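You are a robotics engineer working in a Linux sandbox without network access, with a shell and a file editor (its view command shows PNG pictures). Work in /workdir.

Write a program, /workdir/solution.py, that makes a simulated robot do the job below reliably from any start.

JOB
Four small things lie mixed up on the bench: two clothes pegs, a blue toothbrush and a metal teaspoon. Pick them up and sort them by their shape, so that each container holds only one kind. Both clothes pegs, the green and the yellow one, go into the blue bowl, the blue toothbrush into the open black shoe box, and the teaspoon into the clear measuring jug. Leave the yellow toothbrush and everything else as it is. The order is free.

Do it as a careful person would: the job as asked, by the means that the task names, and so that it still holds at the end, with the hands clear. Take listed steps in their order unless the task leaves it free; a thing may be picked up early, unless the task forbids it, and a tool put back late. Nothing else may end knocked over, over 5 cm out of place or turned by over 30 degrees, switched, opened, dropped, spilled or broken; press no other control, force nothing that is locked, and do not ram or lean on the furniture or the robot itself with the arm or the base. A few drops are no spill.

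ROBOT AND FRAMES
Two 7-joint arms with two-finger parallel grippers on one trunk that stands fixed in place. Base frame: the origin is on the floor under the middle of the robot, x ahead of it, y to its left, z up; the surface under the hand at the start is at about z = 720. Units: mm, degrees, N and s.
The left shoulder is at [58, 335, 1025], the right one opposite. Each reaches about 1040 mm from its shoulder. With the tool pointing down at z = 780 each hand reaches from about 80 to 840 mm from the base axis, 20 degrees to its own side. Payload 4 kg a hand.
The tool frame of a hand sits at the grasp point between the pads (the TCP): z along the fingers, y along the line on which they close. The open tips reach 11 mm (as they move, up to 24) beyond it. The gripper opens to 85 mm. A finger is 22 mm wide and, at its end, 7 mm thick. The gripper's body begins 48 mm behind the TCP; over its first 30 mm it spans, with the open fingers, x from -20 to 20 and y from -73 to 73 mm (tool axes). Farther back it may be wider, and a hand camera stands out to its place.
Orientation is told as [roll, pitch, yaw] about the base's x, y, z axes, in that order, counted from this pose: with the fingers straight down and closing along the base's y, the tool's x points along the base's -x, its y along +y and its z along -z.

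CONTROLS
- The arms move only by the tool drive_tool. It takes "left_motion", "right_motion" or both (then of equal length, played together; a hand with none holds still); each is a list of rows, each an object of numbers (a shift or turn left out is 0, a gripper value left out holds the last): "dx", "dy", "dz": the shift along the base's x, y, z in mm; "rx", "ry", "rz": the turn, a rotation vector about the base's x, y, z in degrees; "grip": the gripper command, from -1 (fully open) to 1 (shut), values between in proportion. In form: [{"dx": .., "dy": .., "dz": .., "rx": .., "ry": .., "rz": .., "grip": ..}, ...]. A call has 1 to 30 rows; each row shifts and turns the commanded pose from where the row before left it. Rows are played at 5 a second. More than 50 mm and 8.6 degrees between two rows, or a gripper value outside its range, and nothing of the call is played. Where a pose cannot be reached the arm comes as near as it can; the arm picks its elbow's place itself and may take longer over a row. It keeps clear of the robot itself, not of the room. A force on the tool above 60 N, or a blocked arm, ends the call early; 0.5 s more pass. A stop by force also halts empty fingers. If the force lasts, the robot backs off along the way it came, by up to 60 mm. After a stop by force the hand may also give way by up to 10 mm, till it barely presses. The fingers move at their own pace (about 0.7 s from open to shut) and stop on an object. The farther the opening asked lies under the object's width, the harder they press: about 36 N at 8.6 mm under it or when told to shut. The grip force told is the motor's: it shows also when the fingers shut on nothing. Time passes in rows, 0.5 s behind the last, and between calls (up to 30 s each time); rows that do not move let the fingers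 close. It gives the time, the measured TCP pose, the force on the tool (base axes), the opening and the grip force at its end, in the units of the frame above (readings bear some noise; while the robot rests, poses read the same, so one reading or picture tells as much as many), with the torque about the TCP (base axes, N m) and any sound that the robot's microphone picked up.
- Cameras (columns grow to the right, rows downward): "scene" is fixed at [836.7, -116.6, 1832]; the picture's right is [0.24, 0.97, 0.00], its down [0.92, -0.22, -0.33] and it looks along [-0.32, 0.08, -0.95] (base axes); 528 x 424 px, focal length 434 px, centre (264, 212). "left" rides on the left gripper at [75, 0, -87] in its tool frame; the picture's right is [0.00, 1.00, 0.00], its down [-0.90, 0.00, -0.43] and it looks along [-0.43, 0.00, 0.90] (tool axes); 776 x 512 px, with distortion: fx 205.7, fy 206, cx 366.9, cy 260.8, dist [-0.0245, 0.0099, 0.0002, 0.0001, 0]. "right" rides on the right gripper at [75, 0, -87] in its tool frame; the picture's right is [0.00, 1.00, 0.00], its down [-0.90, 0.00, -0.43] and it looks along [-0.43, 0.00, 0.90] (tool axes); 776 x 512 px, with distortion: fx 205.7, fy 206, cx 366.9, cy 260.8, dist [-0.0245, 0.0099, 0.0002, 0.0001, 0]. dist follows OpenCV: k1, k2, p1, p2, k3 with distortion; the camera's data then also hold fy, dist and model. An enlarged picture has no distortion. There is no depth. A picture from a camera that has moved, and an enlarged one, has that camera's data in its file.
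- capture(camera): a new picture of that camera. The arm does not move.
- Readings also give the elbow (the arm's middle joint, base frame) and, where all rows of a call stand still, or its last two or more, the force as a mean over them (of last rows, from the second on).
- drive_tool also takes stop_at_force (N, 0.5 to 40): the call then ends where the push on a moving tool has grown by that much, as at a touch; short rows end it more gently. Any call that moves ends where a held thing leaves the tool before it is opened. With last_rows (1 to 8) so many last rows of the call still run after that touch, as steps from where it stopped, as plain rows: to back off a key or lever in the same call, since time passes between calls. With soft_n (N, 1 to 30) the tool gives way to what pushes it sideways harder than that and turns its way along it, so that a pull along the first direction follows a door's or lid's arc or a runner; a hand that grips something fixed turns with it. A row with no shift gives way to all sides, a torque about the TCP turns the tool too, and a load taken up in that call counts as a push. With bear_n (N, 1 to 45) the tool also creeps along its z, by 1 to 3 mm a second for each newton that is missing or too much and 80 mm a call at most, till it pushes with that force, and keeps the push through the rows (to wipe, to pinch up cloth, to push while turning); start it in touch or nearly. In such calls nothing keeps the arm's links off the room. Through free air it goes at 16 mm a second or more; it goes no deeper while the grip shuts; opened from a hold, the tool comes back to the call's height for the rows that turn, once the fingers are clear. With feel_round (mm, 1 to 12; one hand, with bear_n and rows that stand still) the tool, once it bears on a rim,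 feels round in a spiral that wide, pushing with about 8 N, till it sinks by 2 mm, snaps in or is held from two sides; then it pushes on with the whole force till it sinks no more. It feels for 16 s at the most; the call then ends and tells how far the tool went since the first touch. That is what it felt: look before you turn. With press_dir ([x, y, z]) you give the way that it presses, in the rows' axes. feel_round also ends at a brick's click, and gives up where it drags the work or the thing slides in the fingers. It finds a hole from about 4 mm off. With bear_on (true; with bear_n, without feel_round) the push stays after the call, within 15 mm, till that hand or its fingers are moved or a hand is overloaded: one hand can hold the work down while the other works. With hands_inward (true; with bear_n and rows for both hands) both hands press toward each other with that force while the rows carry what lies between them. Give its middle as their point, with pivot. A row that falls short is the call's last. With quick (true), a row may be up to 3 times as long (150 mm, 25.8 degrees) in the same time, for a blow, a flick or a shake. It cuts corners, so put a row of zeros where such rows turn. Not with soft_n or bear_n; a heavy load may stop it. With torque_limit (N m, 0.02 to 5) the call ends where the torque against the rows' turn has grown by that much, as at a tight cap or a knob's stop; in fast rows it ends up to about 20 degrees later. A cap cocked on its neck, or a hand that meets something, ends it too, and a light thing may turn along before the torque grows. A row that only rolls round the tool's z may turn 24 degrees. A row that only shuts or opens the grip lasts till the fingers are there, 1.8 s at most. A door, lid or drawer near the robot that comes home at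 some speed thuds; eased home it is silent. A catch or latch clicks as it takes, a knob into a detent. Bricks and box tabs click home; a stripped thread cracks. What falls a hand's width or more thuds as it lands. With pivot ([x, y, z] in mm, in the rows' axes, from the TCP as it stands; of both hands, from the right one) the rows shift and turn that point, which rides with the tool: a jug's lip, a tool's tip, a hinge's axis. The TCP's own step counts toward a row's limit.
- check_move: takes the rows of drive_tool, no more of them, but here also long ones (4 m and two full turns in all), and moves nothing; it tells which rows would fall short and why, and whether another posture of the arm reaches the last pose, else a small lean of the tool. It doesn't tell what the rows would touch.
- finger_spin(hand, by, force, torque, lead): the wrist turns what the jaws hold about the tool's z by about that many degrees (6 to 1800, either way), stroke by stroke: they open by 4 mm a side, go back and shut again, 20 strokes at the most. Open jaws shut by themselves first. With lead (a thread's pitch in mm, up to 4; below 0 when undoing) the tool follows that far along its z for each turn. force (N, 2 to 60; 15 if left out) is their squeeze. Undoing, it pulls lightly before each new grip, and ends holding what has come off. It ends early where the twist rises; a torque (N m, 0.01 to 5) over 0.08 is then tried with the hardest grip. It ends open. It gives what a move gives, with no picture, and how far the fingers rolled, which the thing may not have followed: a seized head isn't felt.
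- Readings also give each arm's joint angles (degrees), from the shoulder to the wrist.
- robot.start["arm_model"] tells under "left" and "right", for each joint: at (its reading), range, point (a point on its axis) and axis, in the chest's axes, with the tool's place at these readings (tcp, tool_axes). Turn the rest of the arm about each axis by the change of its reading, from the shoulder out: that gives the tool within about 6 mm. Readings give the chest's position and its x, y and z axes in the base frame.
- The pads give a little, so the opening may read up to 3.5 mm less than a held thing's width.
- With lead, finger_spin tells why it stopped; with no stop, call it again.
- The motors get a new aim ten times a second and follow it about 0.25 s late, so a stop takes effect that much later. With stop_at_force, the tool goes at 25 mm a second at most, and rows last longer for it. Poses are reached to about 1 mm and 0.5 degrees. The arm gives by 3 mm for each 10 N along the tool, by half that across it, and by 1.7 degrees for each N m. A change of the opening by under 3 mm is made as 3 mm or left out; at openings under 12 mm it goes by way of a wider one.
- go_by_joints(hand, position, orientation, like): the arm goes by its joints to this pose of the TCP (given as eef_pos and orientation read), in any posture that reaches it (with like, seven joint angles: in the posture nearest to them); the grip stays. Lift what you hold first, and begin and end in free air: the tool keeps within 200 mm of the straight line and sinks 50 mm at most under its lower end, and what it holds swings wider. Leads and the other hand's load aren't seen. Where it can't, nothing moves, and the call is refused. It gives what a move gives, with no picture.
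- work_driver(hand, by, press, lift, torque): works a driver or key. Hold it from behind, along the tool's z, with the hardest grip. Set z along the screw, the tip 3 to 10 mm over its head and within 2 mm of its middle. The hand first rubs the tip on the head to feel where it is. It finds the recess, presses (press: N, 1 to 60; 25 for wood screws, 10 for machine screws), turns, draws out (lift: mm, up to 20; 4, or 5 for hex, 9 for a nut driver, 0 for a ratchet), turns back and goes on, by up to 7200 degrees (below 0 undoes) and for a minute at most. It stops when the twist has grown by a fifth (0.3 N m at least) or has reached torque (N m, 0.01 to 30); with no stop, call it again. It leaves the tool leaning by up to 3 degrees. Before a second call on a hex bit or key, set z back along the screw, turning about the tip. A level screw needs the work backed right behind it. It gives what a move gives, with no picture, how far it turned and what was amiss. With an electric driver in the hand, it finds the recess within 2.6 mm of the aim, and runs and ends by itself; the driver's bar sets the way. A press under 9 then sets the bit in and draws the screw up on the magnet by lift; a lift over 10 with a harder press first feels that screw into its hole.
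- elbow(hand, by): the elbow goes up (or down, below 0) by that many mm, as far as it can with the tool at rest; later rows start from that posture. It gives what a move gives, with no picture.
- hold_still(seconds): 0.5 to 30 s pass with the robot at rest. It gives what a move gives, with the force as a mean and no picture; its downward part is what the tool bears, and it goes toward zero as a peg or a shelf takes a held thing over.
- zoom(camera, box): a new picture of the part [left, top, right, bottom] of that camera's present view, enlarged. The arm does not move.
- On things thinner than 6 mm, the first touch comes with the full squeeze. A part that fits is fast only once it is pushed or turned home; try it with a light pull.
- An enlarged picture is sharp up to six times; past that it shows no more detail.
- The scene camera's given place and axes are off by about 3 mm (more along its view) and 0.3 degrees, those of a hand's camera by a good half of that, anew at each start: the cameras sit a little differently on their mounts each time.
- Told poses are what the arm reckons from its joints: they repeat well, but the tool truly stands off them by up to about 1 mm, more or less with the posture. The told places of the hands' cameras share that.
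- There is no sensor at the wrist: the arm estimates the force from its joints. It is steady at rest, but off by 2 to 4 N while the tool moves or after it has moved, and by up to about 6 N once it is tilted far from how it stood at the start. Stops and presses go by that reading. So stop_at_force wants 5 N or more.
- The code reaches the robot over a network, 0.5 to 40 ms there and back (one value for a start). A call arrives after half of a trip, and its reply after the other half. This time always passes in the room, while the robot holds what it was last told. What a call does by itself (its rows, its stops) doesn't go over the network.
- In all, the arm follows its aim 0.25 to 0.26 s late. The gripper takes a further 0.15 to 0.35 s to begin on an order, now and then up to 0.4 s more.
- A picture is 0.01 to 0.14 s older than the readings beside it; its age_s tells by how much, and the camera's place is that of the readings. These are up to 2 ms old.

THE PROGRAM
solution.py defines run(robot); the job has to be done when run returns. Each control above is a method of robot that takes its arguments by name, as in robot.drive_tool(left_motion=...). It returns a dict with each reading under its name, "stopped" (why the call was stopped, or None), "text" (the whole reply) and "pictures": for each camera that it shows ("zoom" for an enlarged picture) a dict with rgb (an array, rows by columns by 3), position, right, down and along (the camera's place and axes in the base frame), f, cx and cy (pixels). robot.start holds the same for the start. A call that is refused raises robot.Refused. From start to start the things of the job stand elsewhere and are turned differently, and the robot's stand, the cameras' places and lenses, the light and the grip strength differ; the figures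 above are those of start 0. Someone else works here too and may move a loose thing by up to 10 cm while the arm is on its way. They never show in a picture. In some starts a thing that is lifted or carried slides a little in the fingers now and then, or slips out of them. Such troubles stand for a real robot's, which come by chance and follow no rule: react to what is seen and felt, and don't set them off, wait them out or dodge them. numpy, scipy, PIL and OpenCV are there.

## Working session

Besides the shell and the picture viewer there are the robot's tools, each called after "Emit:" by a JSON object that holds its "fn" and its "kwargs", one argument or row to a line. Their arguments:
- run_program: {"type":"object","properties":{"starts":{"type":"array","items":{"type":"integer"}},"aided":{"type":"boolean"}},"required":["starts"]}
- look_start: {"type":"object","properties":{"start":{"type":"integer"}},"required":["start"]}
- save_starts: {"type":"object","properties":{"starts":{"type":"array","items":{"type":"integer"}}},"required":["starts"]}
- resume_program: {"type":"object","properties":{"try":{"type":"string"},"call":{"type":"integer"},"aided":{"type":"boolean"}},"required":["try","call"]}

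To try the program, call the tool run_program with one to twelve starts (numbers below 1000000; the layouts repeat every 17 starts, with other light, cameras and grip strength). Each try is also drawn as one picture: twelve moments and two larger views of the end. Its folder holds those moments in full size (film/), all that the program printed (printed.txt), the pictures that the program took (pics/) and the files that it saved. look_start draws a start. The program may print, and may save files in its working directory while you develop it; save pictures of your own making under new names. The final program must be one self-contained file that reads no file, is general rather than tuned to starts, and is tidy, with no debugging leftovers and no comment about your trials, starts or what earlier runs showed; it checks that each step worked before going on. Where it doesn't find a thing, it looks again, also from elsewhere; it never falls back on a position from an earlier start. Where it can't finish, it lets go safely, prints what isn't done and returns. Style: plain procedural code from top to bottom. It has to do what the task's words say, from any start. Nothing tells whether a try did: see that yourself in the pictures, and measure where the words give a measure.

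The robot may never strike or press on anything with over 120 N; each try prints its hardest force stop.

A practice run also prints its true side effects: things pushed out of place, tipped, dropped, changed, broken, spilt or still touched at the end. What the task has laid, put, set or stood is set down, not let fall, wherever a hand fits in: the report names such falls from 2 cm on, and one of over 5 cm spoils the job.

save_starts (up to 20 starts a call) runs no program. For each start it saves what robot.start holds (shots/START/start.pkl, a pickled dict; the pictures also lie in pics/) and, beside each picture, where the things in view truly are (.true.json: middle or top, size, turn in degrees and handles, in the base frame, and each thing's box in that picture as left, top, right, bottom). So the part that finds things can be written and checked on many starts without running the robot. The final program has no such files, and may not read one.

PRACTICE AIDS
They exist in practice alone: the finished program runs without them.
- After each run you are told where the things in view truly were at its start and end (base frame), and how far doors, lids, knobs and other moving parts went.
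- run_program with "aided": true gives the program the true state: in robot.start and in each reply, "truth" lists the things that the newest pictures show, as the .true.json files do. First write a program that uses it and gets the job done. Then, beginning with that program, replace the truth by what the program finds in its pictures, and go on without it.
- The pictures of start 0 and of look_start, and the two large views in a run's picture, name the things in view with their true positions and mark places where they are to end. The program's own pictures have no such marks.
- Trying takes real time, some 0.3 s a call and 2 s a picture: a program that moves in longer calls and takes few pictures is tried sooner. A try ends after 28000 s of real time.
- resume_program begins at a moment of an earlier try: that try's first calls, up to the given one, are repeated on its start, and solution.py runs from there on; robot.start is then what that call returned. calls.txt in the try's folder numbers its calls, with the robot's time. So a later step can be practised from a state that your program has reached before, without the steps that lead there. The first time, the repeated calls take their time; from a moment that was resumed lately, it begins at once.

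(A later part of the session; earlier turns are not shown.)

```bash
cd /workdir; ls; ls dev | head -100; wc -l dev/s?_*.py dev/final_v3.py
```

```text
__pycache__
dev
pics
runs
shots
solution.py
start0
a.png
b.png
brief.py
build.sh
c.png
dbg.py
e1.py
e2.py
e3.py
e4.py
e5.py
e6.py
e7.py
ev1.py
ev10.py
ev11.py
ev12.py
ev13.py
ev14.py
ev15.py
ev16.py
ev17.py
ev18.py
ev19.py
ev2.py
ev3.py
ev4.py
ev5.py
ev6.py
ev7.py
ev8.py
ev9.py
exp_core.py
final.py
final_v1.py
final_v2.py
final_v3.py
lay.py
mont.py
p0.py
p1.py
r1.py
s1_head.py
s2_see.py
s3_plan.py
s4_move.py
s5_job.py
sheet.py
sheet0.png
sheet1.png
sheet2.png
stress.py
stress2.py
sub.py
util.py
    84 dev/s1_head.py
   331 dev/s2_see.py
   248 dev/s3_plan.py
   136 dev/s4_move.py
   404 dev/s5_job.py
  1167 dev/final_v3.py
  2370 total
```

```bash
cd /workdir/dev; cat s1_head.py s2_see.py
```

```text
"""Sort two clothes pegs, a toothbrush and a teaspoon into the bowl, the shoe box and the jug.

The scene camera finds the containers and the things, and a hand's camera finds each anew from close by.
Each thing is picked up, lowered into its container and then looked for in it; one that is moved or lost
on the way gets another go.

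Units are mm, degrees and N, in the base frame. A place is (x, y, heading) on the bench. The dict called
cell holds the robot, its last reply and all that has been found and tried so far.
"""
import cv2
import numpy as np
from scipy import ndimage
from scipy.spatial.transform import Rotation

BENCH = 720.0
AREA_LOW, AREA_HIGH = np.array([180.0, -720.0]), np.array([960.0, 660.0])
UP = np.array([0.0, 0.0, 1.0])
TOOL_DOWN = np.diag([-1.0, 1.0, -1.0])
SIDE = {'left': 1, 'right': -1}
SHOULDER = {'left': np.array([58.0, 335.0]), 'right': np.array([58.0, -335.0])}
PARK = {'left': [300, 430, 1130, 65], 'right': [300, -430, 1130, -65]}
LENS = np.array([75.0, 0.0, -87.0])
SHOULDER_Z, UPPER_ARM, FOREARM, WRIST = 1025.0, 420.0, 314.0, 310.0
CRUISE = BENCH + 210
# The hands stay around this point, as tall things may stand farther out.
MIDDLE = np.array([450.0, 0.0])
# Where the hands' cameras look in a search; x counts from the bench's front edge.
SEARCH_SPOTS = np.array([(110, -460), (90, -230), (310, -250), (310, -40), (90, 0),
                         (90, 210), (310, 170), (310, 380), (90, 420)])
MOST_GOES, MOST_SEARCHES = 16, 2

GOAL = {'green peg': 'bowl', 'yellow peg': 'bowl', 'toothbrush': 'box', 'teaspoon': 'jug'}
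LENGTH = {'green peg': 72.0, 'yellow peg': 72.0, 'toothbrush': 179.0, 'teaspoon': 140.0}
WIDTH = {'green peg': 17.0, 'yellow peg': 17.0, 'toothbrush': 14.0, 'teaspoon': 9.0}

RIM = {'bowl': 84.0, 'box': 116.0, 'jug': 145.0, 'rack': 128.0}
HALF = {'box': np.array([155.5, 95.5]), 'rack': np.array([153.0, 128.0])}
# Outer radius of the round containers at some heights over the bench.
PROFILE = {'bowl': np.array([[4, 47], [12, 55], [20, 61], [30, 67], [45, 74], [60, 79], [84, 85.0]]),
           'jug': np.array([[4, 50], [145, 60.0]])}
OUTER = {'bowl': 85.0, 'jug': 98.0}
WALL = {'bowl': 5.0, 'box': 4.0, 'jug': 3.0}
FLOOR = {None: 0.0, 'bowl': 4.0, 'box': 4.0, 'jug': 4.0, 'rack': 0.0}


def heading(degrees):
    return np.stack([np.cos(np.radians(degrees)), np.sin(np.radians(degrees))], -1)


def bearing(vector):
    return np.degrees(np.arctan2(vector[1], vector[0]))


def spread(places, points):
    """Bench coordinates of a thing's own points (along, across), for one place or many."""
    places = np.asarray(places, float)[..., None, :]
    along = heading(places[..., 2])
    return places[..., :2] + points[:, :1] * along + points[:, 1:2] * along[..., ::-1] * [-1, 1]


def unspread(place, xy):
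    """The own coordinates (along, across) of bench points, for a thing at this place."""
    return (xy - place[:2]) @ heading(place[2] + np.array([0, 90])).T


def turned(axis, degrees):
    """Rotation matrices about the axis 'x', 'y' or 'z'."""
    vectors = np.multiply.outer(degrees, np.eye(3)['xyz'.index(axis)])
    return Rotation.from_rotvec(vectors, degrees=True).as_matrix()


def wrap(degrees, period=360):
    return (degrees + period / 2) % period - period / 2


def lattice(*axes):
    return np.stack(np.meshgrid(*axes, indexing='ij'), -1).astype(float)


def disc(radius):
    size = 2 * int(round(radius)) + 1
    return cv2.getStructuringElement(cv2.MORPH_ELLIPSE, (size, size))


# ---------------------------------------------------------------- seeing

def project(picture, points):
    offset = points - picture['position']
    depth = np.maximum(offset @ picture['along'], 1e-3)
    x, y = offset @ picture['right'] / depth, offset @ picture['down'] / depth
    if 'dist' in picture:
        k1, k2, p1, p2, k3 = picture['dist']
        r = x * x + y * y
        x, y = x * k + 2 * p1 * x * y + p2 * (r + 2 * x * x), y * k + p1 * (r + 2 * y * y) + 2 * p2 * x * y
    return np.stack([picture['cx'] + picture['f'] * x, picture['cy'] + picture.get('fy', picture['f']) * y], -1)


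def behind_fingers(rays, opening):
    """Which rays of a hand camera (tool axes) end on its own gripper."""
    depth = np.maximum(rays[..., 2], 1e-3)
    ahead, aside = -rays[..., 0] / depth, abs(rays[..., 1]) / depth
    fingers = (ahead > 0.52) & (aside < (opening / 2 + 17) / 95 + np.maximum(0, ahead - 0.65))
    gap = aside < (opening / 2 - 3) / 115
    return (fingers & ~gap) | (ahead > 1.0)


def top_view(pictures, low, high, step, tone=0.0, grip=None, arms=()):
    """Lay one camera's pictures onto the bench's plane.

    The layers are log brightness and the log ratios of green to red and to blue, each less the
    bench's own tone. grip is the tool's axes and opening, for a hand's camera; arms are points
    along the arms, for the scene camera. What they hide counts as not seen.
    """
    cells = lattice(np.arange(low[0], high[0], step), np.arange(low[1], high[1], step), [BENCH])[:, :, 0]
    rgb, seen = np.full(cells.shape, 80, np.float32), np.zeros(cells.shape[:2], bool)
    for picture in pictures:
        pixels = np.clip(project(picture, cells), -9, 9999).astype(np.float32)
        inside = ((pixels > -0.6) & (pixels < np.array(picture['rgb'].shape[1::-1]) - 0.4)).all(-1) & ~seen
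        smooth = cv2.GaussianBlur(picture['rgb'].astype(np.float32), (0, 0), 0.6)
        rgb[inside] = cv2.remap(smooth, pixels, None, cv2.INTER_LINEAR, borderMode=cv2.BORDER_REPLICATE)[inside]
        seen |= inside
    eye = pictures[0]['position']
    if grip is not None:
        seen &= ~behind_fingers((cells - eye) @ grip[0], grip[1])
    for point in arms:
        scale = (eye[2] - BENCH) / (eye[2] - point[2])
        row, column = (eye[:2] + scale * (point[:2] - eye[:2]) - low) / step
        seen = cv2.circle(seen.astype(np.uint8), (int(column), int(row)), int(68 * scale / step), 0, -1) > 0
    red, green, blue = np.moveaxis(np.log(rgb + 6), -1, 0)
    layers = np.stack([(red + green + blue) / 3, green - red, green - blue], -1) - np.float32(tone)
    layers[~seen] = 0
    return {'eye': eye, 'low': np.asarray(low, float), 'step': step, 'seen': seen, 'cells': cells[..., :2],
            'layers': layers, 'light': layers[..., 0], 'green': layers[..., 1], 'yellow': layers[..., 2]}


def bench_tone(picture, grip):
    """The bench's colour as this camera shows it: the commonest one in front of the robot."""
    view = top_view([picture], (330, -450), (620, 450), 4.0, grip=grip)
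    colours = view['layers'][view['seen']]
    tone = np.median(colours, 0)
    for _ in range(3):
        apart = np.linalg.norm((colours - tone) * [0.2, 1, 1], axis=1)
        tone = np.median(colours[apart <= np.percentile(apart, 60)], 0)
    return tone


def bench_bounds(view):
    """The bench's corners: its front and left edges are where its colour ends."""
    wood = (abs(blurred(view, view['yellow'], 2)) < 0.1) & (blurred(view, view['green'], 2) < 0.09)
    x, y = view['cells'][:, 0, 0], view['cells'][0, :, 1]
    rows = (wood.sum(1) / np.maximum(view['seen'].sum(1), 1) - 0.5)[x < 480]
    front = x[np.argmin(np.cumsum(rows))]
    strip = (x > front) & (x < front + 400)
    columns = np.where(y > 300, wood[strip].sum(0) - 0.25 * view['seen'][strip].sum(0), 1)
    return np.array([front, AREA_LOW[1]]), np.array([AREA_HIGH[0], y[np.argmax(np.cumsum(columns))]])


def over_bench(view, bounds, margin):
    return ((view['cells'] > bounds[0] - margin) & (view['cells'] < bounds[1] + margin)).all(-1)


def to_bench(view, xy, height):
    """Where a point at this height over the bench appears in the view."""
    eye = view['eye']
    return eye[:2] + (xy - eye[:2]) * (eye[2] - BENCH) / (eye[2] - BENCH - height)


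def from_bench(view, xy, height):
    eye = view['eye']
    return eye[:2] + (xy - eye[:2]) * (eye[2] - BENCH - height) / (eye[2] - BENCH)


def blurred(view, layer, sigma):
    """A smoothed layer, NaN where the view shows nothing."""
    weight = cv2.GaussianBlur(view['seen'].astype(np.float32), (0, 0), sigma / view['step'])
    total = cv2.GaussianBlur((layer * view['seen']).astype(np.float32), (0, 0), sigma / view['step'])
    return np.where(view['seen'], total / np.maximum(weight, 1e-3), np.nan)


def sample(view, layer, xy):
    index = np.moveaxis((xy - view['low']) / view['step'], -1, 0)
    return ndimage.map_coordinates(layer, index, order=1, cval=np.nan)


def mean_seen(values, least):
    """Mean of the values that were seen; it shrinks where under that share of them were."""
    return np.nansum(values, -1) / np.maximum(np.isfinite(values).sum(-1), least * values.shape[-1])


def climb(score, place, steps):
    """Improve a place by trying its neighbours, at each (mm, degrees) step in turn."""
    for shift, turn in steps:
        near = np.arange(-2, 3)
        trials = place + lattice(near * shift, near * shift, near * turn if turn else [0]).reshape(-1, 3)
        place = trials[np.argmax(score(trials))]
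    return place


def paint(view, name):
    """Mask of the colour that this thing has."""
    light, green, yellow = view['light'], view['green'], view['yellow']
    if name == 'green peg':
        return (green > 0.36) & (yellow > 0.14) & (yellow < green + 0.25)
    if name == 'yellow peg':
        return (yellow > 0.52) & (light > -0.1) & (green > -0.2) & (green < 0.3)
    return (green > 0.26) & (yellow < -0.13)


def coloured(view):
    return paint(view, 'green peg') | paint(view, 'yellow peg') | paint(view, 'toothbrush')


def outline(view, name, places):
    """Points and outward normals of a container's outline in the view; of the box or rack, its rim."""
    if name in HALF:
        shares = np.linspace(-0.92, 0.92, 14)
        normals = np.repeat([[1.0, 0], [-1, 0], [0, 1], [0, -1]], len(shares), 0)
        rim = (normals + np.tile(shares, 4)[:, None] * abs(normals[:, ::-1])) * (HALF[name] - 1.5)
        return to_bench(view, spread(places, rim), RIM[name]), spread(places * [0, 0, 1], normals)
    normals = heading(np.arange(0, 360, 7.5))
    rings = np.stack([to_bench(view, places[..., None, :2] + radius * normals, height)
                      for height, radius in PROFILE[name][[0, len(PROFILE[name]) // 2, -1]]])
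    outermost = np.argmax((rings * normals).sum(-1), 0)
    return np.take_along_axis(rings, outermost[None, ..., None], 0)[0], normals


def silhouette(view, name, place, margin):
    """Mask of what a container covers in the view."""
    points = outline(view, name, place)[0]
    if name in HALF:
        corners = spread(place, lattice([-1, 1], [-1, 1]).reshape(-1, 2) * HALF[name])
        points = np.r_[corners, to_bench(view, corners, RIM[name])]
    hull = cv2.convexHull(((points - view['low']) / view['step'])[:, ::-1].round().astype(np.int32))
    mask = cv2.fillConvexPoly(np.zeros(view['seen'].shape, np.uint8), hull, 1)
    return (cv2.dilate if margin > 0 else cv2.erode)(mask, disc(abs(margin) / view['step'])) > 0


def find_fixture(view, name, low, high, known, least):
    """The place between these corners at which a fixture's outline fits best, or None.

    One near the known place is preferred. An outline of which under the least share is seen counts for less.
    """
    if name == 'box':
        layer = np.clip(view['yellow'], 0, 0.3) / 0.3
    elif name == 'bowl':
        layer = np.clip(view['green'] - view['yellow'] - 0.3, 0, 0.6) / 0.6
    elif name == 'rack':
        wires = np.nan_to_num(blurred(view, view['green'], 1.8) - blurred(view, view['green'], 7))
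        layer = cv2.morphologyEx(np.clip(wires / 0.02 - 0.7, 0, 1), cv2.MORPH_CLOSE, disc(14 / view['step']))
    else:
        layer = np.where(coloured(view), 0, np.clip(view['green'], -0.1, 0.25)) / 0.15

    def scorer(gap):
        smooth = blurred(view, layer, gap * 0.6)

        def score(places):
            points, normals = outline(view, name, places)
            drop = sample(view, smooth, points - gap * normals) - sample(view, smooth, points + gap * normals)
            return mean_seen(np.tanh(2 * drop), least)
        return score

    spots = lattice(np.arange(low[0], high[0], 12), np.arange(low[1], high[1], 12)).reshape(-1, 2)
    spots = spots[~(sample(view, blurred(view, layer, 15), to_bench(view, spots, RIM[name])) < 0.4)]
    if not len(spots):
        return None
    turn = float(name in HALF)
    angles = [0] if name not in HALF else np.arange(0, 180, 9) if known is None else known[2] + np.arange(-36, 37, 9)
    coarse, fine = scorer(14), scorer(4)
    starts = np.concatenate([np.c_[spots, np.full(len(spots), angle)] for angle in angles])
    scores = np.concatenate([coarse(part) for part in np.array_split(starts, len(angles))])
    fits = []
    while len(fits) < 5 and len(starts):
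        start = starts[np.argmax(scores)]
        place = climb(coarse, start, [(4, 2.5 * turn)])
        fits.append(climb(fine, place, [(3, 1.2 * turn), (1.2, 0.5 * turn), (0.5, 0.2 * turn)]))
        others = np.linalg.norm(starts[:, :2] - start[:2], axis=1) > 30
        starts, scores = starts[others], scores[others]
    scores = fine(np.array(fits))
    if known is not None:
        scores += 0.05 - np.minimum(np.linalg.norm((fits - known)[:, :2], axis=1) / 500, 0.1)
    NOTE[name] = np.sort(scores)[::-1].round(2), np.array(fits)[np.argsort(-scores)]
    return fits[np.argmax(scores)] if scores.max() > (0.4 if name == 'rack' else 0.6) else None


def is_pale(view, name, patch):
    """Whether a patch has only a tinge of the thing's colour, as wood or a reflection may have."""
    green, yellow = view['green'][patch], view['yellow'][patch]
    if name == 'toothbrush':
        return np.percentile(green - yellow, 70) < 0.58
    return name == 'yellow peg' and np.percentile(yellow, 70) < 0.62


def find_painted(view, name, painted, allowed):
    """A peg or the toothbrush: the best long patch of its colour. The toothbrush heads for its bristles."""
    step = view['step']
    labels, count = ndimage.label(cv2.morphologyEx(painted.astype(np.uint8), cv2.MORPH_CLOSE, disc(6 / step)))
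    brink = ~ndimage.binary_erosion(view['seen'], iterations=3)
    best, best_fit = None, 0
    for label in 1 + np.flatnonzero(np.bincount(labels.ravel(), minlength=count + 1)[1:] * step ** 2 > 150):
        patch = labels == label
        if is_pale(view, name, patch) or brink[patch].any() or allowed[patch].mean() < 0.7:
            continue
        points = from_bench(view, view['cells'][patch], 6)
        middle = points.mean(0)
        axes = np.linalg.svd(points - middle, full_matrices=False)[2]
        own = (points - middle) @ axes.T
        (first, near), (last, far) = np.percentile(own, [0.2, 99.8], axis=0)
        share = (last - first + step) / LENGTH[name]
        if not 0.25 < share < 1.25 or not 4 < far - near < 36:
            continue
        if -first > last:
            axes, first, last = -axes, -last, -first
        along = first + LENGTH[name] / 2 if name == 'toothbrush' and share > 0.75 else (first + last) / 2
        if min(share, 1 / share) > best_fit:
            best_fit = min(share, 1 / share)
            best = {'place': np.r_[middle + along * axes[0], bearing(axes[0])], 'whole': share > 0.78}
    return best


def oddness(view):
    """From 0 to 1, how far each spot differs from its surroundings, painted things aside."""
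    step = view['step']
    shrink = max(1, int(round(4 / step)))
    small = np.clip(view['layers'][::shrink, ::shrink] * [60, 200, 200] + 128, 0, 255).astype(np.uint8)
    ground = cv2.medianBlur(np.ascontiguousarray(small), 2 * int(34 / (shrink * step)) + 1).astype(np.float32)
    ground = (cv2.resize(ground, view['seen'].shape[::-1]) - 128) / [60, 200, 200]
    apart = cv2.GaussianBlur(view['layers'], (0, 0), 0.8 / step) - ground
    odd = np.tanh((np.linalg.norm(apart / [0.6, 0.13, 0.2], axis=-1)) ** 2)
    odd[cv2.dilate(coloured(view).astype(np.uint8), disc(4 / step)) > 0] = 0
    return odd


def find_spoon(view, allowed):
    """The teaspoon, heading for its scoop: a spoon's shape that differs from its surroundings."""
    step = view['step']
    odd = blurred(view, oddness(view), 1.5)
    glitter = blurred(view, abs(blurred(view, view['light'], 1) - blurred(view, view['light'], 4)), 2)

    stem = np.c_[np.linspace(-66, 18, 15), np.zeros(15)]
    flank = np.c_[np.zeros(15), np.linspace(8.5, 6.5, 15)]
    around = heading(np.linspace(-140, 140, 18))
    scoop = [47, 0] + np.r_[around * [19, 11], around[::2] * [10, 6]]
    beyond = np.r_[[47, 0] + around * [28, 19], [[-75, 0], [-78, 0], [-81, 0]]]

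    def score(places):
        def value(layer, points, height, unseen):
            return np.nan_to_num(sample(view, layer, to_bench(view, spread(places, points), height)), nan=unseen)
        rise = np.interp(stem[:, :1], [-70, 18], [1, 13])
        sides = np.maximum(value(odd, stem + flank, rise, 1), value(odd, stem - flank, rise, 1))
        handle = (value(odd, stem, rise, 0) - sides).mean(-1)
        bowl = value(odd, scoop, 10, 0).mean(-1) - 1.4 * value(odd, beyond, 10, 0.7).mean(-1)
        shine = np.minimum(value(glitter, scoop, 10, 0).mean(-1) / 0.12, 1)
        return np.sqrt(np.maximum(handle, 0) * np.maximum(bowl, 0)) * shine

    blobs = np.nan_to_num(blurred(view, np.nan_to_num(odd), 8) - blurred(view, np.nan_to_num(odd), 24))
    peaks = (blobs == ndimage.maximum_filter(blobs, int(14 / step))) & (blobs > 0.08) & allowed
    spots = from_bench(view, view['cells'][peaks][np.argsort(-blobs[peaks])[:80]], 10)
    if not len(spots):
        return None
    angles = np.arange(0, 360, 3.0)
    starts = np.array([np.c_[spot - 47 * heading(angles), angles] for spot in spots])
    scores = score(starts)
    starts = starts[np.arange(len(spots)), scores.argmax(1)][np.argsort(-scores.max(1))[:8]]
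    fits = np.array([climb(score, start, [(2.5, 2), (1.5, 1), (0.6, 0.5)]) for start in starts])
    scores = score(fits)
    NOTE['teaspoon'] = np.sort(scores)[::-1].round(2), fits[np.argsort(-scores)]
    return {'place': fits[np.argmax(scores)], 'whole': scores.max() > 0.54} if scores.max() > 0.45 else None


def metal_in_jug(view, place):
    """Whether something dark or shining shows against the jug's milky inside."""
    inside = np.linalg.norm(from_bench(view, view['cells'], RIM['jug']) - place[:2], axis=-1) < 48
    inside &= view['seen']
    if not inside.any():
        return False
    apart = (view['layers'][inside] - np.median(view['layers'][inside], 0)) / [0.55, 0.25, 0.3]
    NOTE['metal'] = np.count_nonzero(np.linalg.norm(apart, axis=1) > 1) * view['step'] ** 2
    return np.count_nonzero(np.linalg.norm(apart, axis=1) > 1) * view['step'] ** 2 > 200


def find_thing(view, name, fixtures, allowed):
    """Look for a small thing where that mask allows, but not on the fixtures that look like it."""
    apart = view['seen']
    for alike in {'toothbrush': ['bowl'], 'teaspoon': ['jug', 'rack']}.get(name, []):
        if alike in fixtures:
            apart = apart & ~silhouette(view, alike, fixtures[alike], -10 if alike == 'rack' else 9)
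    if name == 'teaspoon':
        return find_spoon(view, allowed & apart)
    return find_painted(view, name, paint(view, name) & apart, allowed)


def still_there(view, name, place):
    """Whether what the view shows of a thing's middle line is covered by it, and the line beyond its ends is not."""
    marks = oddness(view) > 0.7 if name == 'teaspoon' else paint(view, name)
    marks = np.where(view['seen'], cv2.dilate(marks.astype(np.uint8), disc(5 / view['step'])), np.nan)
    half = LENGTH[name] / 2
    shares = []
    for along in (np.arange(8 - half, half - (24 if name == 'toothbrush' else 8), 2),
                  np.outer([-1, 1], half + np.arange(16, 30, 2)).ravel()):
        values = sample(view, marks, to_bench(view, spread(place, np.c_[along, 0 * along]), 8))
        shares.append(mean_seen(values, 0.05))
    NOTE['still'] = np.round(shares, 2)
    return shares[0] > 0.25 and shares[1] < 0.45


def find_clutter(view, bounds, fixtures):
    """A map of the distance to other bulky things, which show as wide grey patches."""
    step = view['step']
    grey = (blurred(view, view['green'], 1) > 0.115) & over_bench(view, bounds, -12)
    for name, place in fixtures.items():
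        grey &= ~silhouette(view, name, place, 45 if name == 'jug' else 8)
    grey = cv2.morphologyEx(grey.astype(np.uint8), cv2.MORPH_OPEN, disc(18 / step))
    away = np.minimum(cv2.distanceTransform(1 - grey, cv2.DIST_L2, 3), 999) * step
    return {'low': view['low'], 'step': step, 'away': away}
```

```bash
cd /workdir/dev; cat s3_plan.py s4_move.py
```

```text
# ---------------------------------------------------------------- planning

def tip_reach(opening):
    """How far the finger tips reach beyond the TCP."""
    return np.sqrt(57.5 ** 2 - (opening / 2 - 5.7) ** 2) - 33


def hand_points(opening):
    """Points on the outside of the hand and its camera, in the tool frame."""
    tip, pad = tip_reach(opening), opening / 2
    knuckle = np.interp(opening, [30, 85], [66, 73])
    # Each cross-section is an octagon: its z, the corner on the x side, the corner on the y side.
    sections = np.array([[-200, 40, 17, 17, 40], [-103, 39, 16, 16, 39], [-85, 30, 30, 15, 42], [-72, 20, 30, 14, knuckle],
                         [tip - 46, 19.5, pad + 14, 14, pad + 30], [tip - 7, 11, pad + 7, 11, pad + 14],
                         [tip - 3, 11, pad, 11, pad + 7], [tip, 11, pad, 11, pad + 7]])
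    parts = []
    for z in np.r_[sections[:, 0], np.arange(-112, tip - 10, 9)]:
        x1, y1, x2, y2 = (np.interp(z, sections[:, 0], column) for column in sections.T[1:])
        quarter = np.array([[x1, 0, z], [x1, y1 / 2, z], [x1, y1, z], [x2, y2, z], [0, y2, z]])
        parts.append(np.unique((quarter * lattice([-1, 1], [-1, 1], [1])).reshape(-1, 3), axis=0))
    for x, y, z in (((65, 95), 15, (-86, -118)), ((-62, -30), 20, (-86, -122)), ((30, 75), 46, (-138, -172))):
        parts.append(lattice(np.linspace(*x, 3), [-y, 0, y], z).reshape(-1, 3))
    return np.concatenate(parts)


def underside(name):
    """Points on a small thing as it lies, in its own frame."""
    if name == 'teaspoon':
        return np.array([[-70, 0, 0], [-25, 0, 6], [17, 0, 12], [45, 0, 0], [48, -14, 9], [48, 14, 9], [70, 0, 9.0]])
    return lattice(np.linspace(-0.5, 0.5, 7) * LENGTH[name], [-WIDTH[name] / 2, WIDTH[name] / 2], [0]).reshape(-1, 3)


def beyond(own, half):
    """Signed distance of points from a rectangle with these half sizes."""
    over = abs(own) - half
    return np.linalg.norm(np.maximum(over, 0), axis=-1) + np.minimum(over.max(-1), 0)


def wall_distance(name, place, xy):
    """Signed distance on the bench from a fixture's rim."""
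    if name in HALF:
        return beyond(unspread(place, xy), HALF[name])
    return np.linalg.norm(xy - place[:2], axis=-1) - PROFILE[name][-1, 1]


def holder(cell, xy):
    """The fixture within whose rim this point lies, or None."""
    return next((name for name, place in cell['fixtures'].items() if wall_distance(name, place, xy) < -4), None)


def room(cell, points, inside, own):
    """How much room each point has. All under a rim counts as solid, but for the container worked in."""
    xy, height = points[..., :2], points[..., 2] - BENCH

    def gap(aside, top):
        return beyond(np.maximum(np.stack([aside, height - top], -1) + 500, 0), 500)

    gaps = [np.full(height.shape, 200.0)]
    for name, place in cell['fixtures'].items():
        aside = wall_distance(name, place, xy)
        if name in PROFILE:
            radius = aside + PROFILE[name][-1, 1]
            aside = radius - np.interp(height, *PROFILE[name].T) if name == inside else radius - OUTER[name]
        gaps.append(gap(-aside - WALL[name] if name == inside and name in WALL else aside, RIM[name]))
    for name, thing in cell['things'].items():
        if name != own:
            spot = unspread(thing['place'], xy)
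            spot[..., 1] = np.maximum(abs(spot[..., 1]) - 9 * (name == 'teaspoon') * (spot[..., 0] > 22), 0)
            aside = beyond(spot, np.array([LENGTH[name], WIDTH[name]]) / 2)
            gaps.append(2 + 2 * gap(aside, 15 + FLOOR[inside]))
    # Clutter is only known roughly, so it is shunned but rules nothing out.
    away = np.nan_to_num(sample(cell['clutter'], cell['clutter']['away'], xy), nan=200)
    return np.minimum(np.min(gaps, 0), np.maximum(gap(away, 110), 5))


def in_reach(hand, positions, axes):
    """Whether the arm gets to these poses and up from them, without being folded, stretched or bent to its limit."""
    positions = np.stack([positions, np.maximum(positions, [-np.inf, -np.inf, CRUISE])])
    wrists = positions - WRIST * axes[..., 2] - np.r_[SHOULDER[hand], SHOULDER_Z]
    span = np.linalg.norm(wrists, axis=-1)
    forearm = np.arccos(np.clip((span ** 2 + FOREARM ** 2 - UPPER_ARM ** 2) / (2 * span * FOREARM), -1, 1))
    bend = np.arccos(np.clip((wrists * axes[..., 2]).sum(-1) / span, -1, 1)) - forearm
    return ((span > 250) & (span < 724) & (np.degrees(bend) < 102)).all(0)


def wrist_roll(hand, positions, axes):
    """The yaw of tool poses, and the yaw at which the arm's last joint stands mid-range there."""
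    wrists = positions - WRIST * axes[..., 2]
    yaw = np.degrees(np.arctan2(-axes[..., 1, 0] - axes[..., 0, 1], axes[..., 1, 1] - axes[..., 0, 0]))
    return yaw, bearing((wrists[..., :2] - SHOULDER[hand]).T) + SIDE[hand] * 168


def best_poses(cell, hand, positions, axes, cost, points, inside, own):
    """The cheapest few (cost, index) among poses that are in reach and leave these tool points room.

    A point's fourth number is how much less room it needs than the others.
    """
    usable = in_reach(hand, positions, axes)
    cost = cost + np.maximum(abs(wrap(np.subtract(*wrist_roll(hand, positions, axes)))) - 120, 0) / 30
    order = np.array([index for index in np.argsort(cost) if usable[index] and np.isfinite(cost[index])], int)
    best = []
    for first in range(0, len(order), 150):
        part = order[first:first + 150]
        if len(best) == 8 and cost[part[0]] > best[-1][0]:
            break
        placed = positions[part, None] + points[:, :3] @ axes[part].transpose(0, 2, 1)
        least = (room(cell, placed, inside, own) + points[:, 3]).min(1)
        total = cost[part] + np.maximum(18 - least, 0) ** 2 / 25
        best = sorted(best + list(zip(total[least > 3], part[least > 3])))[:8]
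        NOTE.setdefault('least', {}).update(zip(part, least))
    return best


def plan_grasps(cell, hand, name):
    """Ways to take a thing with this hand, best first."""
    place = cell['things'][name]['place']
    inside = holder(cell, place[:2])
    # The spoon is taken near its handle's end with the hand leaning that way, so that it can hang into the jug.
    if name == 'teaspoon':
        offsets, offset_cost, liked_pitch = [-26, -34, -17, -6], [0, 0, 1, 2.4], -40
    elif name == 'toothbrush':
        offsets, offset_cost, liked_pitch = [0, -15, 15, -35, 30, -55], [0, 0.3, 0.5, 1.2, 1.5, 3], 0
    else:
        offsets, offset_cost, liked_pitch = [0, 10, -10], [0, 1.5, 1.5], 0
    needs = np.outer([5, 45, 110], turned('y', liked_pitch) @ UP) + [offsets[0], 0, 0]
    styles = [(0, WIDTH[name], WIDTH[name] + 26, 0), (0, WIDTH[name], WIDTH[name] + 14, 0.8)]
    if 'peg' in name:
        styles.append((90, LENGTH[name], 85, 4))
    grasps = []
    for across, width, opening, style_cost in styles:
        choices = lattice([0] if across else range(len(offsets)), [0, -15, 15], [0, -8, 8, -16, 16],
                          [0, -12, 12, -22, 22, -32, 32, -40, 40], [0, 180]).reshape(-1, 5)
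        choice, twist, roll, pitch, flip = choices.T
        offset = np.take(offsets, choice.astype(int))
        tilt = turned('y', pitch) @ turned('z', flip) @ TOOL_DOWN
        own_axes = turned('z', across + twist) @ turned('x', roll) @ tilt
        points = hand_points(opening)
        lowest = (own_axes[:, 2] @ points.T).min(1)
        closing = (tip_reach(width) - tip_reach(opening)) * -own_axes[:, 2, 2]
        own = np.c_[offset, 0 * offset, 0 * offset] - tip_reach(width) * own_axes[..., 2]
        own[:, 2] = closing + 0.3 - lowest

        # Both pads have to reach well down the thing's sides.
        corners = lattice([-width / 2, width / 2], [-11, 11], [tip_reach(width)])[:, :, 0, [1, 0, 2]]
        pads = own[:, None, None] + np.einsum('nij,pcj->npci', own_axes, corners)
        bite = (top_of(name, pads[..., 0]) - pads[..., 2]).max(2).min(1)

        camera_low = own[:, 2] + own_axes[:, 2] @ LENS < 75
        astray = abs(pitch - liked_pitch)
        pitch_cost = np.where(astray < 10, astray, abs(pitch) + 1.5 * abs(liked_pitch)) / 15
        cost = (style_cost + np.take(offset_cost, choice.astype(int)) + pitch_cost + 1.5 * camera_low
                + (roll / 8) ** 2 + 1.5 * (twist / 15) ** 2 + np.maximum(6 - bite, 0))
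        cost[(bite < 4) | ((twist != 0) & bool(across))] = np.inf
        axes = turned('z', place[2]) @ own_axes
        positions = own @ turned('z', place[2]).T + np.r_[place[:2], BENCH + FLOOR[inside]]
        for total, k in best_poses(cell, hand, positions, axes, cost, np.c_[points, np.zeros(len(points))], inside, name):
            square = turned('z', across) @ tilt[k]
            seat = np.r_[offset[k] - tip_reach(width) * square[0, 2], -tip_reach(width) * square[1, 2], own[k, 2]]
            grasps.append({'cost': total, 'position': positions[k], 'axes': axes[k], 'opening': opening,
                           'width': width, 'closing': closing[k], 'tilt': tilt[k], 'centre': -seat @ square,
                           'shape': (underside(name) - seat) @ square, 'needs': (needs - seat) @ square,
                           'NOTE': (across, opening, offset[k], *choices[k, 1:], round(bite[k], 1), round(NOTE['least'][k]))})
    return sorted(grasps, key=lambda grasp: grasp['cost'])[:8]


def top_of(name, along):
    """How high a small thing's top lies over the bench, at these points along it."""
    if name == 'teaspoon':
        return np.interp(along, [-70, -50, 17, 45, 70], [1.5, 4.3, 14, 4, 9])
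    return np.full(np.shape(along), 10.0)


def plan_drags(cell, hand, name):
    """Poses with the shut fingers on a hemmed-in thing, best first, each with the shift that draws it clear."""
    place = cell['things'][name]['place']
    inside = holder(cell, place[:2])
    floor = BENCH + FLOOR[inside]
    offset, yaw, lean, edge = lattice(np.arange(-2, 3) * LENGTH[name] / 6, np.arange(0, 360, 15),
                                      [0, -15, 15, -30, 30], [15, 4]).reshape(-1, 4).T
    axes = turned('z', yaw) @ turned('y', lean) @ TOOL_DOWN
    # A leaning tip sets its lower edge down just behind the thing's crest, or else on it.
    tips = np.c_[-edge * np.sign(lean), 0 * lean, np.full(len(lean), tip_reach(0))]
    contacts = np.c_[spread(place, np.c_[offset, 0 * offset]), floor + top_of(name, offset)]
    positions = contacts - np.einsum('nij,nj->ni', axes, tips)
    cost = abs(offset + 25 * (name == 'teaspoon')) / 20 + abs(lean) / 30 + (15 - edge) / 4
    points = hand_points(0)

    body = np.c_[spread(place, underside(name)[:, :2]), np.full(len(underside(name)), floor + 5)]
    shifts = np.multiply.outer([30, 50, 75], np.c_[heading(np.arange(0, 360, 15)), np.zeros(24)]).reshape(-1, 3)
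    ways = np.multiply.outer(np.linspace(0, 1, 6), shifts)[:, :, None]
    gaps = room(cell, body + ways, inside, name).min(-1)
    gain = np.minimum(gaps[-1], 80) + 5 * (gaps.min(0) - gaps[0]) - np.linalg.norm(shifts, axis=1) / 10
    gain[body[:, 0].min() + shifts[:, 0] < cell['bounds'][0][0] + 25] = -np.inf
    drags = []
    for total, k in best_poses(cell, hand, positions, axes, cost, np.c_[points, np.zeros(len(points))], inside, name):
        free = room(cell, positions[k] + points @ axes[k].T + ways, inside, name).min((0, 2)) > 3
        free &= in_reach(hand, positions[k] + shifts, axes[k])
        if free.any():
            drags.append({'cost': total, 'position': positions[k], 'axes': axes[k],
                          'shift': shifts[np.argmax(np.where(free, gain, -np.inf))],
                          'NOTE': (offset[k], yaw[k], lean[k], round(NOTE['least'][k]))})
    return drags


def release_opening(grasp):
    return min(grasp['width'] + 10, 85)


def plan_set_downs(cell, hand, name, grasp, goal, most_drop):
    """Poses in which to let go of the held thing, best first: in its container, or else on a free spot."""
    front = cell['bounds'][0][0]
    if goal == 'jug':
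        spots, slopes = lattice([-4, -10, -16, -22], [0]), [58, 52, 64, 70]
    elif goal:
        spots, slopes = lattice([0, -10, 10], [0, -12, 12, -30, 30]), [0, -12, 12, -22, 22]
    else:
        spots, slopes = lattice(np.arange(front + 50, 620, 25), np.arange(-225, 301, 25)), [0]
    spots = spots.reshape(-1, 2)
    choice, yaw, slope, drop = lattice(range(len(spots)), np.arange(0, 360, 15), slopes,
                                       np.arange(0, most_drop + 1, 5)).reshape(-1, 4).T
    spots = spots[choice.astype(int)]
    axes = turned('z', yaw) @ turned('y', slope) @ grasp['tilt']
    middles = cell['fixtures'][goal][:2] + np.einsum('nij,nj->ni', turned('z', yaw)[:, :2, :2], spots) if goal else spots
    points = hand_points(release_opening(grasp))
    lowest = (axes[:, 2] @ np.r_[grasp['shape'], points].T).min(1)
    positions = np.c_[middles - axes[:, :2] @ grasp['centre'], BENCH + FLOOR[goal] + drop - lowest]

    # The wrist is best kept over the bench's middle, where nothing tall stands.
    outward = np.linalg.norm((positions - WRIST * axes[..., 2])[:, :2] - MIDDLE, axis=1)
    cost = abs(slope - slopes[0]) / 12 + drop / 3 + np.maximum(outward - 300, 0) / 80
    if goal in ('bowl', 'box'):
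        cost += np.linalg.norm(spots, axis=1) / 20
    if goal == 'box':
        cost += abs(wrap(yaw - cell['fixtures'][goal][2], 180)) / 30
    if not goal:
        # A free spot is well on the bench and leaves room for the best grasp.
        needed = positions[:, None] + grasp['needs'] @ axes.transpose(0, 2, 1)
        cost += np.maximum([70, 70, 95] - room(cell, needed, None, name), 0).max(1) / 6
        cost += np.linalg.norm(needed[:, -1, :2] - MIDDLE + [0, 30], axis=1) / 100
        inward = positions[:, 0] + (axes[:, 0] @ grasp['shape'].T).min(1) - front
        cost += np.where(inward < 35, np.inf, np.maximum(90 - inward, 0) / 40)
    slack = np.r_[np.zeros(len(points)), np.full(len(grasp['shape']), 10 if goal == 'bowl' else 3)]
    points = np.c_[np.r_[points, grasp['shape']], slack]
    return [{'cost': total, 'position': positions[k], 'axes': axes[k], 'middle': middles[k],
             'NOTE': (*spots[k], yaw[k], slope[k], drop[k], round(NOTE['least'][k]))}
            for total, k in best_poses(cell, hand, positions, axes, cost, points, goal, name)]


# ---------------------------------------------------------------- moving

def pose(cell, hand):
    turn = Rotation.from_euler('xyz', cell['now'][hand + '_orientation'], degrees=True)
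    return np.array(cell['now'][hand + '_eef_pos'], float), turn.as_matrix() @ TOOL_DOWN


def opening_of(cell, hand):
    return cell['now'][hand + '_gripper_width']


def waypoint(hand, position, axes, last_joint=0.0):
    """A pose as (x, y, z, yaw, tilt about x, tilt about y), with the yaw counted within the last joint's range."""
    yaw, middle = wrist_roll(hand, position, axes)
    middle -= SIDE[hand] * last_joint
    tilt = Rotation.from_matrix(axes @ TOOL_DOWN @ turned('z', -yaw)).as_rotvec(degrees=True)
    return np.r_[position, middle + wrap(yaw - middle), tilt[:2]]


def here(cell, hand):
    return waypoint(hand, *pose(cell, hand), cell['now'][hand + '_joint angles'][6])


def axes_along(way):
    tilts = Rotation.from_rotvec(np.c_[way[:, 4:], np.zeros(len(way))], degrees=True).as_matrix()
    return tilts @ turned('z', way[:, 3]) @ TOOL_DOWN


def rows_through(corners, shift=40.0, turn=7.2):
    """Rows that lead straight from each waypoint to the next, in steps of at most this size."""
    way = [corners[0]]
    for end in corners[1:]:
        leg = end - way[-1]
        count = np.ceil(max(np.linalg.norm(leg[:3]) / shift, np.linalg.norm(leg[3:]) / turn, 0.1))
        way += list(np.linspace(way[-1], end, int(count) + 1)[1:])
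    way = np.array(way)
    axes = axes_along(way)
    turns = Rotation.from_matrix(axes[1:] @ axes[:-1].transpose(0, 2, 1)).as_rotvec(degrees=True)
    steps = np.c_[np.diff(way[:, :3], axis=0), turns]
    return [dict(zip(('dx', 'dy', 'dz', 'rx', 'ry', 'rz'), step)) for step in steps.tolist()]


def drive(cell, hand, rows, **options):
    """Play rows; tells whether they ran to their end."""
    for first in range(0, len(rows), 30):
        cell['now'] = cell['robot'].drive_tool(**{hand + '_motion': rows[first:first + 30]}, **options)
        if cell['now']['stopped']:
            note(hand, 'stopped:', cell['now']['stopped'], cell['now'][hand + '_eef_pos'], cell['now'][hand + '_contact_force'])
            return False
    return True


def set_opening(cell, hand, opening):
    drive(cell, hand, [{'grip': 1 - opening / 42.5}])


def shift_hand(cell, hand, shift, step=40.0, **options):
    start = here(cell, hand)
    return drive(cell, hand, rows_through([start, start + np.r_[shift, 0, 0, 0]], step), **options)


def rise(cell, hand):
    shift_hand(cell, hand, UP * max(CRUISE - pose(cell, hand)[0][2], 0), 25)


def feel_to(cell, hand, position, axes):
    """Go slowly and straight to a pose, but stop at a touch; tells whether the hand got there."""
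    start, end = here(cell, hand), waypoint(hand, position, axes)
    end[3] = start[3] + wrap(end[3] - start[3])
    drive(cell, hand, rows_through([start, end], 10), stop_at_force=9)
    return np.linalg.norm(pose(cell, hand)[0] - position) < 4


def route(cell, hand, position, axes):
    """Waypoints up and across to over a pose, so high that the hand and its load clear every rim."""
    start, end = here(cell, hand), waypoint(hand, position, axes)
    points = np.r_[hand_points(30), cell['load'][hand]['shape']] if hand in cell['load'] else hand_points(30)
    lowest = (axes_along(np.linspace(start, end, 12))[:, 2] @ points.T).min()
    corners = np.array([start, start, end])
    corners[1:, 2] = np.maximum(corners[1:, 2], max(CRUISE, BENCH + max(RIM.values()) + 25 - lowest))
    return corners


def swing(cell, hand, x, y, z, yaw):
    """Go by the joints to an upright pose high over the bench, ending with the elbow up and the arm untwisted."""
    note('EVENT swing', hand, round(z), cell['now'][hand + '_joint angles'][:3])
    outward = SIDE[hand] * bearing([x, y] - SHOULDER[hand])
    like = np.array([-outward, 15, 0, 95, 0, 70, wrap(180 + outward - SIDE[hand] * yaw)])
    try:
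        cell['now'] = cell['robot'].go_by_joints(hand=hand, position=[x, y, z], orientation=[0, 0, wrap(yaw)],
                                                 like=like.tolist())
    except cell['robot'].Refused as refusal:
        print(f'The {hand} arm keeps its posture: {refusal}')


def arm_twist(cell, hand):
    return abs(cell['now'][hand + '_joint angles'][2])


def travel(cell, hand, position, axes):
    """Take the hand to over a pose; tells whether it got there. An arm that stays short starts afresh from its side."""
    for attempt in range(3):
        if attempt == 2 and pose(cell, hand)[0][2] > CRUISE - 30:
            swing(cell, hand, *PARK[hand])
        corners = route(cell, hand, position, axes)
        if not drive(cell, hand, rows_through(corners)):
            return False
        now, now_axes = pose(cell, hand)
        note(hand, 'travel', corners[-1].round(), 'off', (now - corners[-1, :3]).round(1), 'J', cell['now'][hand + '_joint angles'], 'w', opening_of(cell, hand))
        if np.linalg.norm(now - corners[-1, :3]) < 5 and Rotation.from_matrix(now_axes @ axes.T).magnitude() < 0.04:
            return True
        note('EVENT short', (now - corners[-1, :3]).round(), cell['now']['text'][-300:].replace('\n', ' / '))
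    return False


def first_reachable(cell, hand, plans):
    """The first of these plans whose pose the arm can truly get to, or None."""
    for plan in plans:
        corners = route(cell, hand, plan['position'], plan['axes'])
        rows = rows_through([*corners, waypoint(hand, plan['position'], plan['axes'])], 120, 22)
        answer = cell['robot'].check_move(**{hand + '_motion': rows[:30]})['text']
        if 'fall short' not in answer:
            return plan
        note(hand, 'out of reach', plan['NOTE'], answer[:200])
    return None


def park(cell, hand):
    """Put the hand aside, clear of the bench and of the scene camera's view."""
    position, axes = np.array(PARK[hand][:3], float), turned('z', PARK[hand][3]) @ TOOL_DOWN
    if np.linalg.norm(pose(cell, hand)[0] - position) > 15:
        travel(cell, hand, position, axes)
        if arm_twist(cell, hand) > 60:
            swing(cell, hand, *PARK[hand])
```

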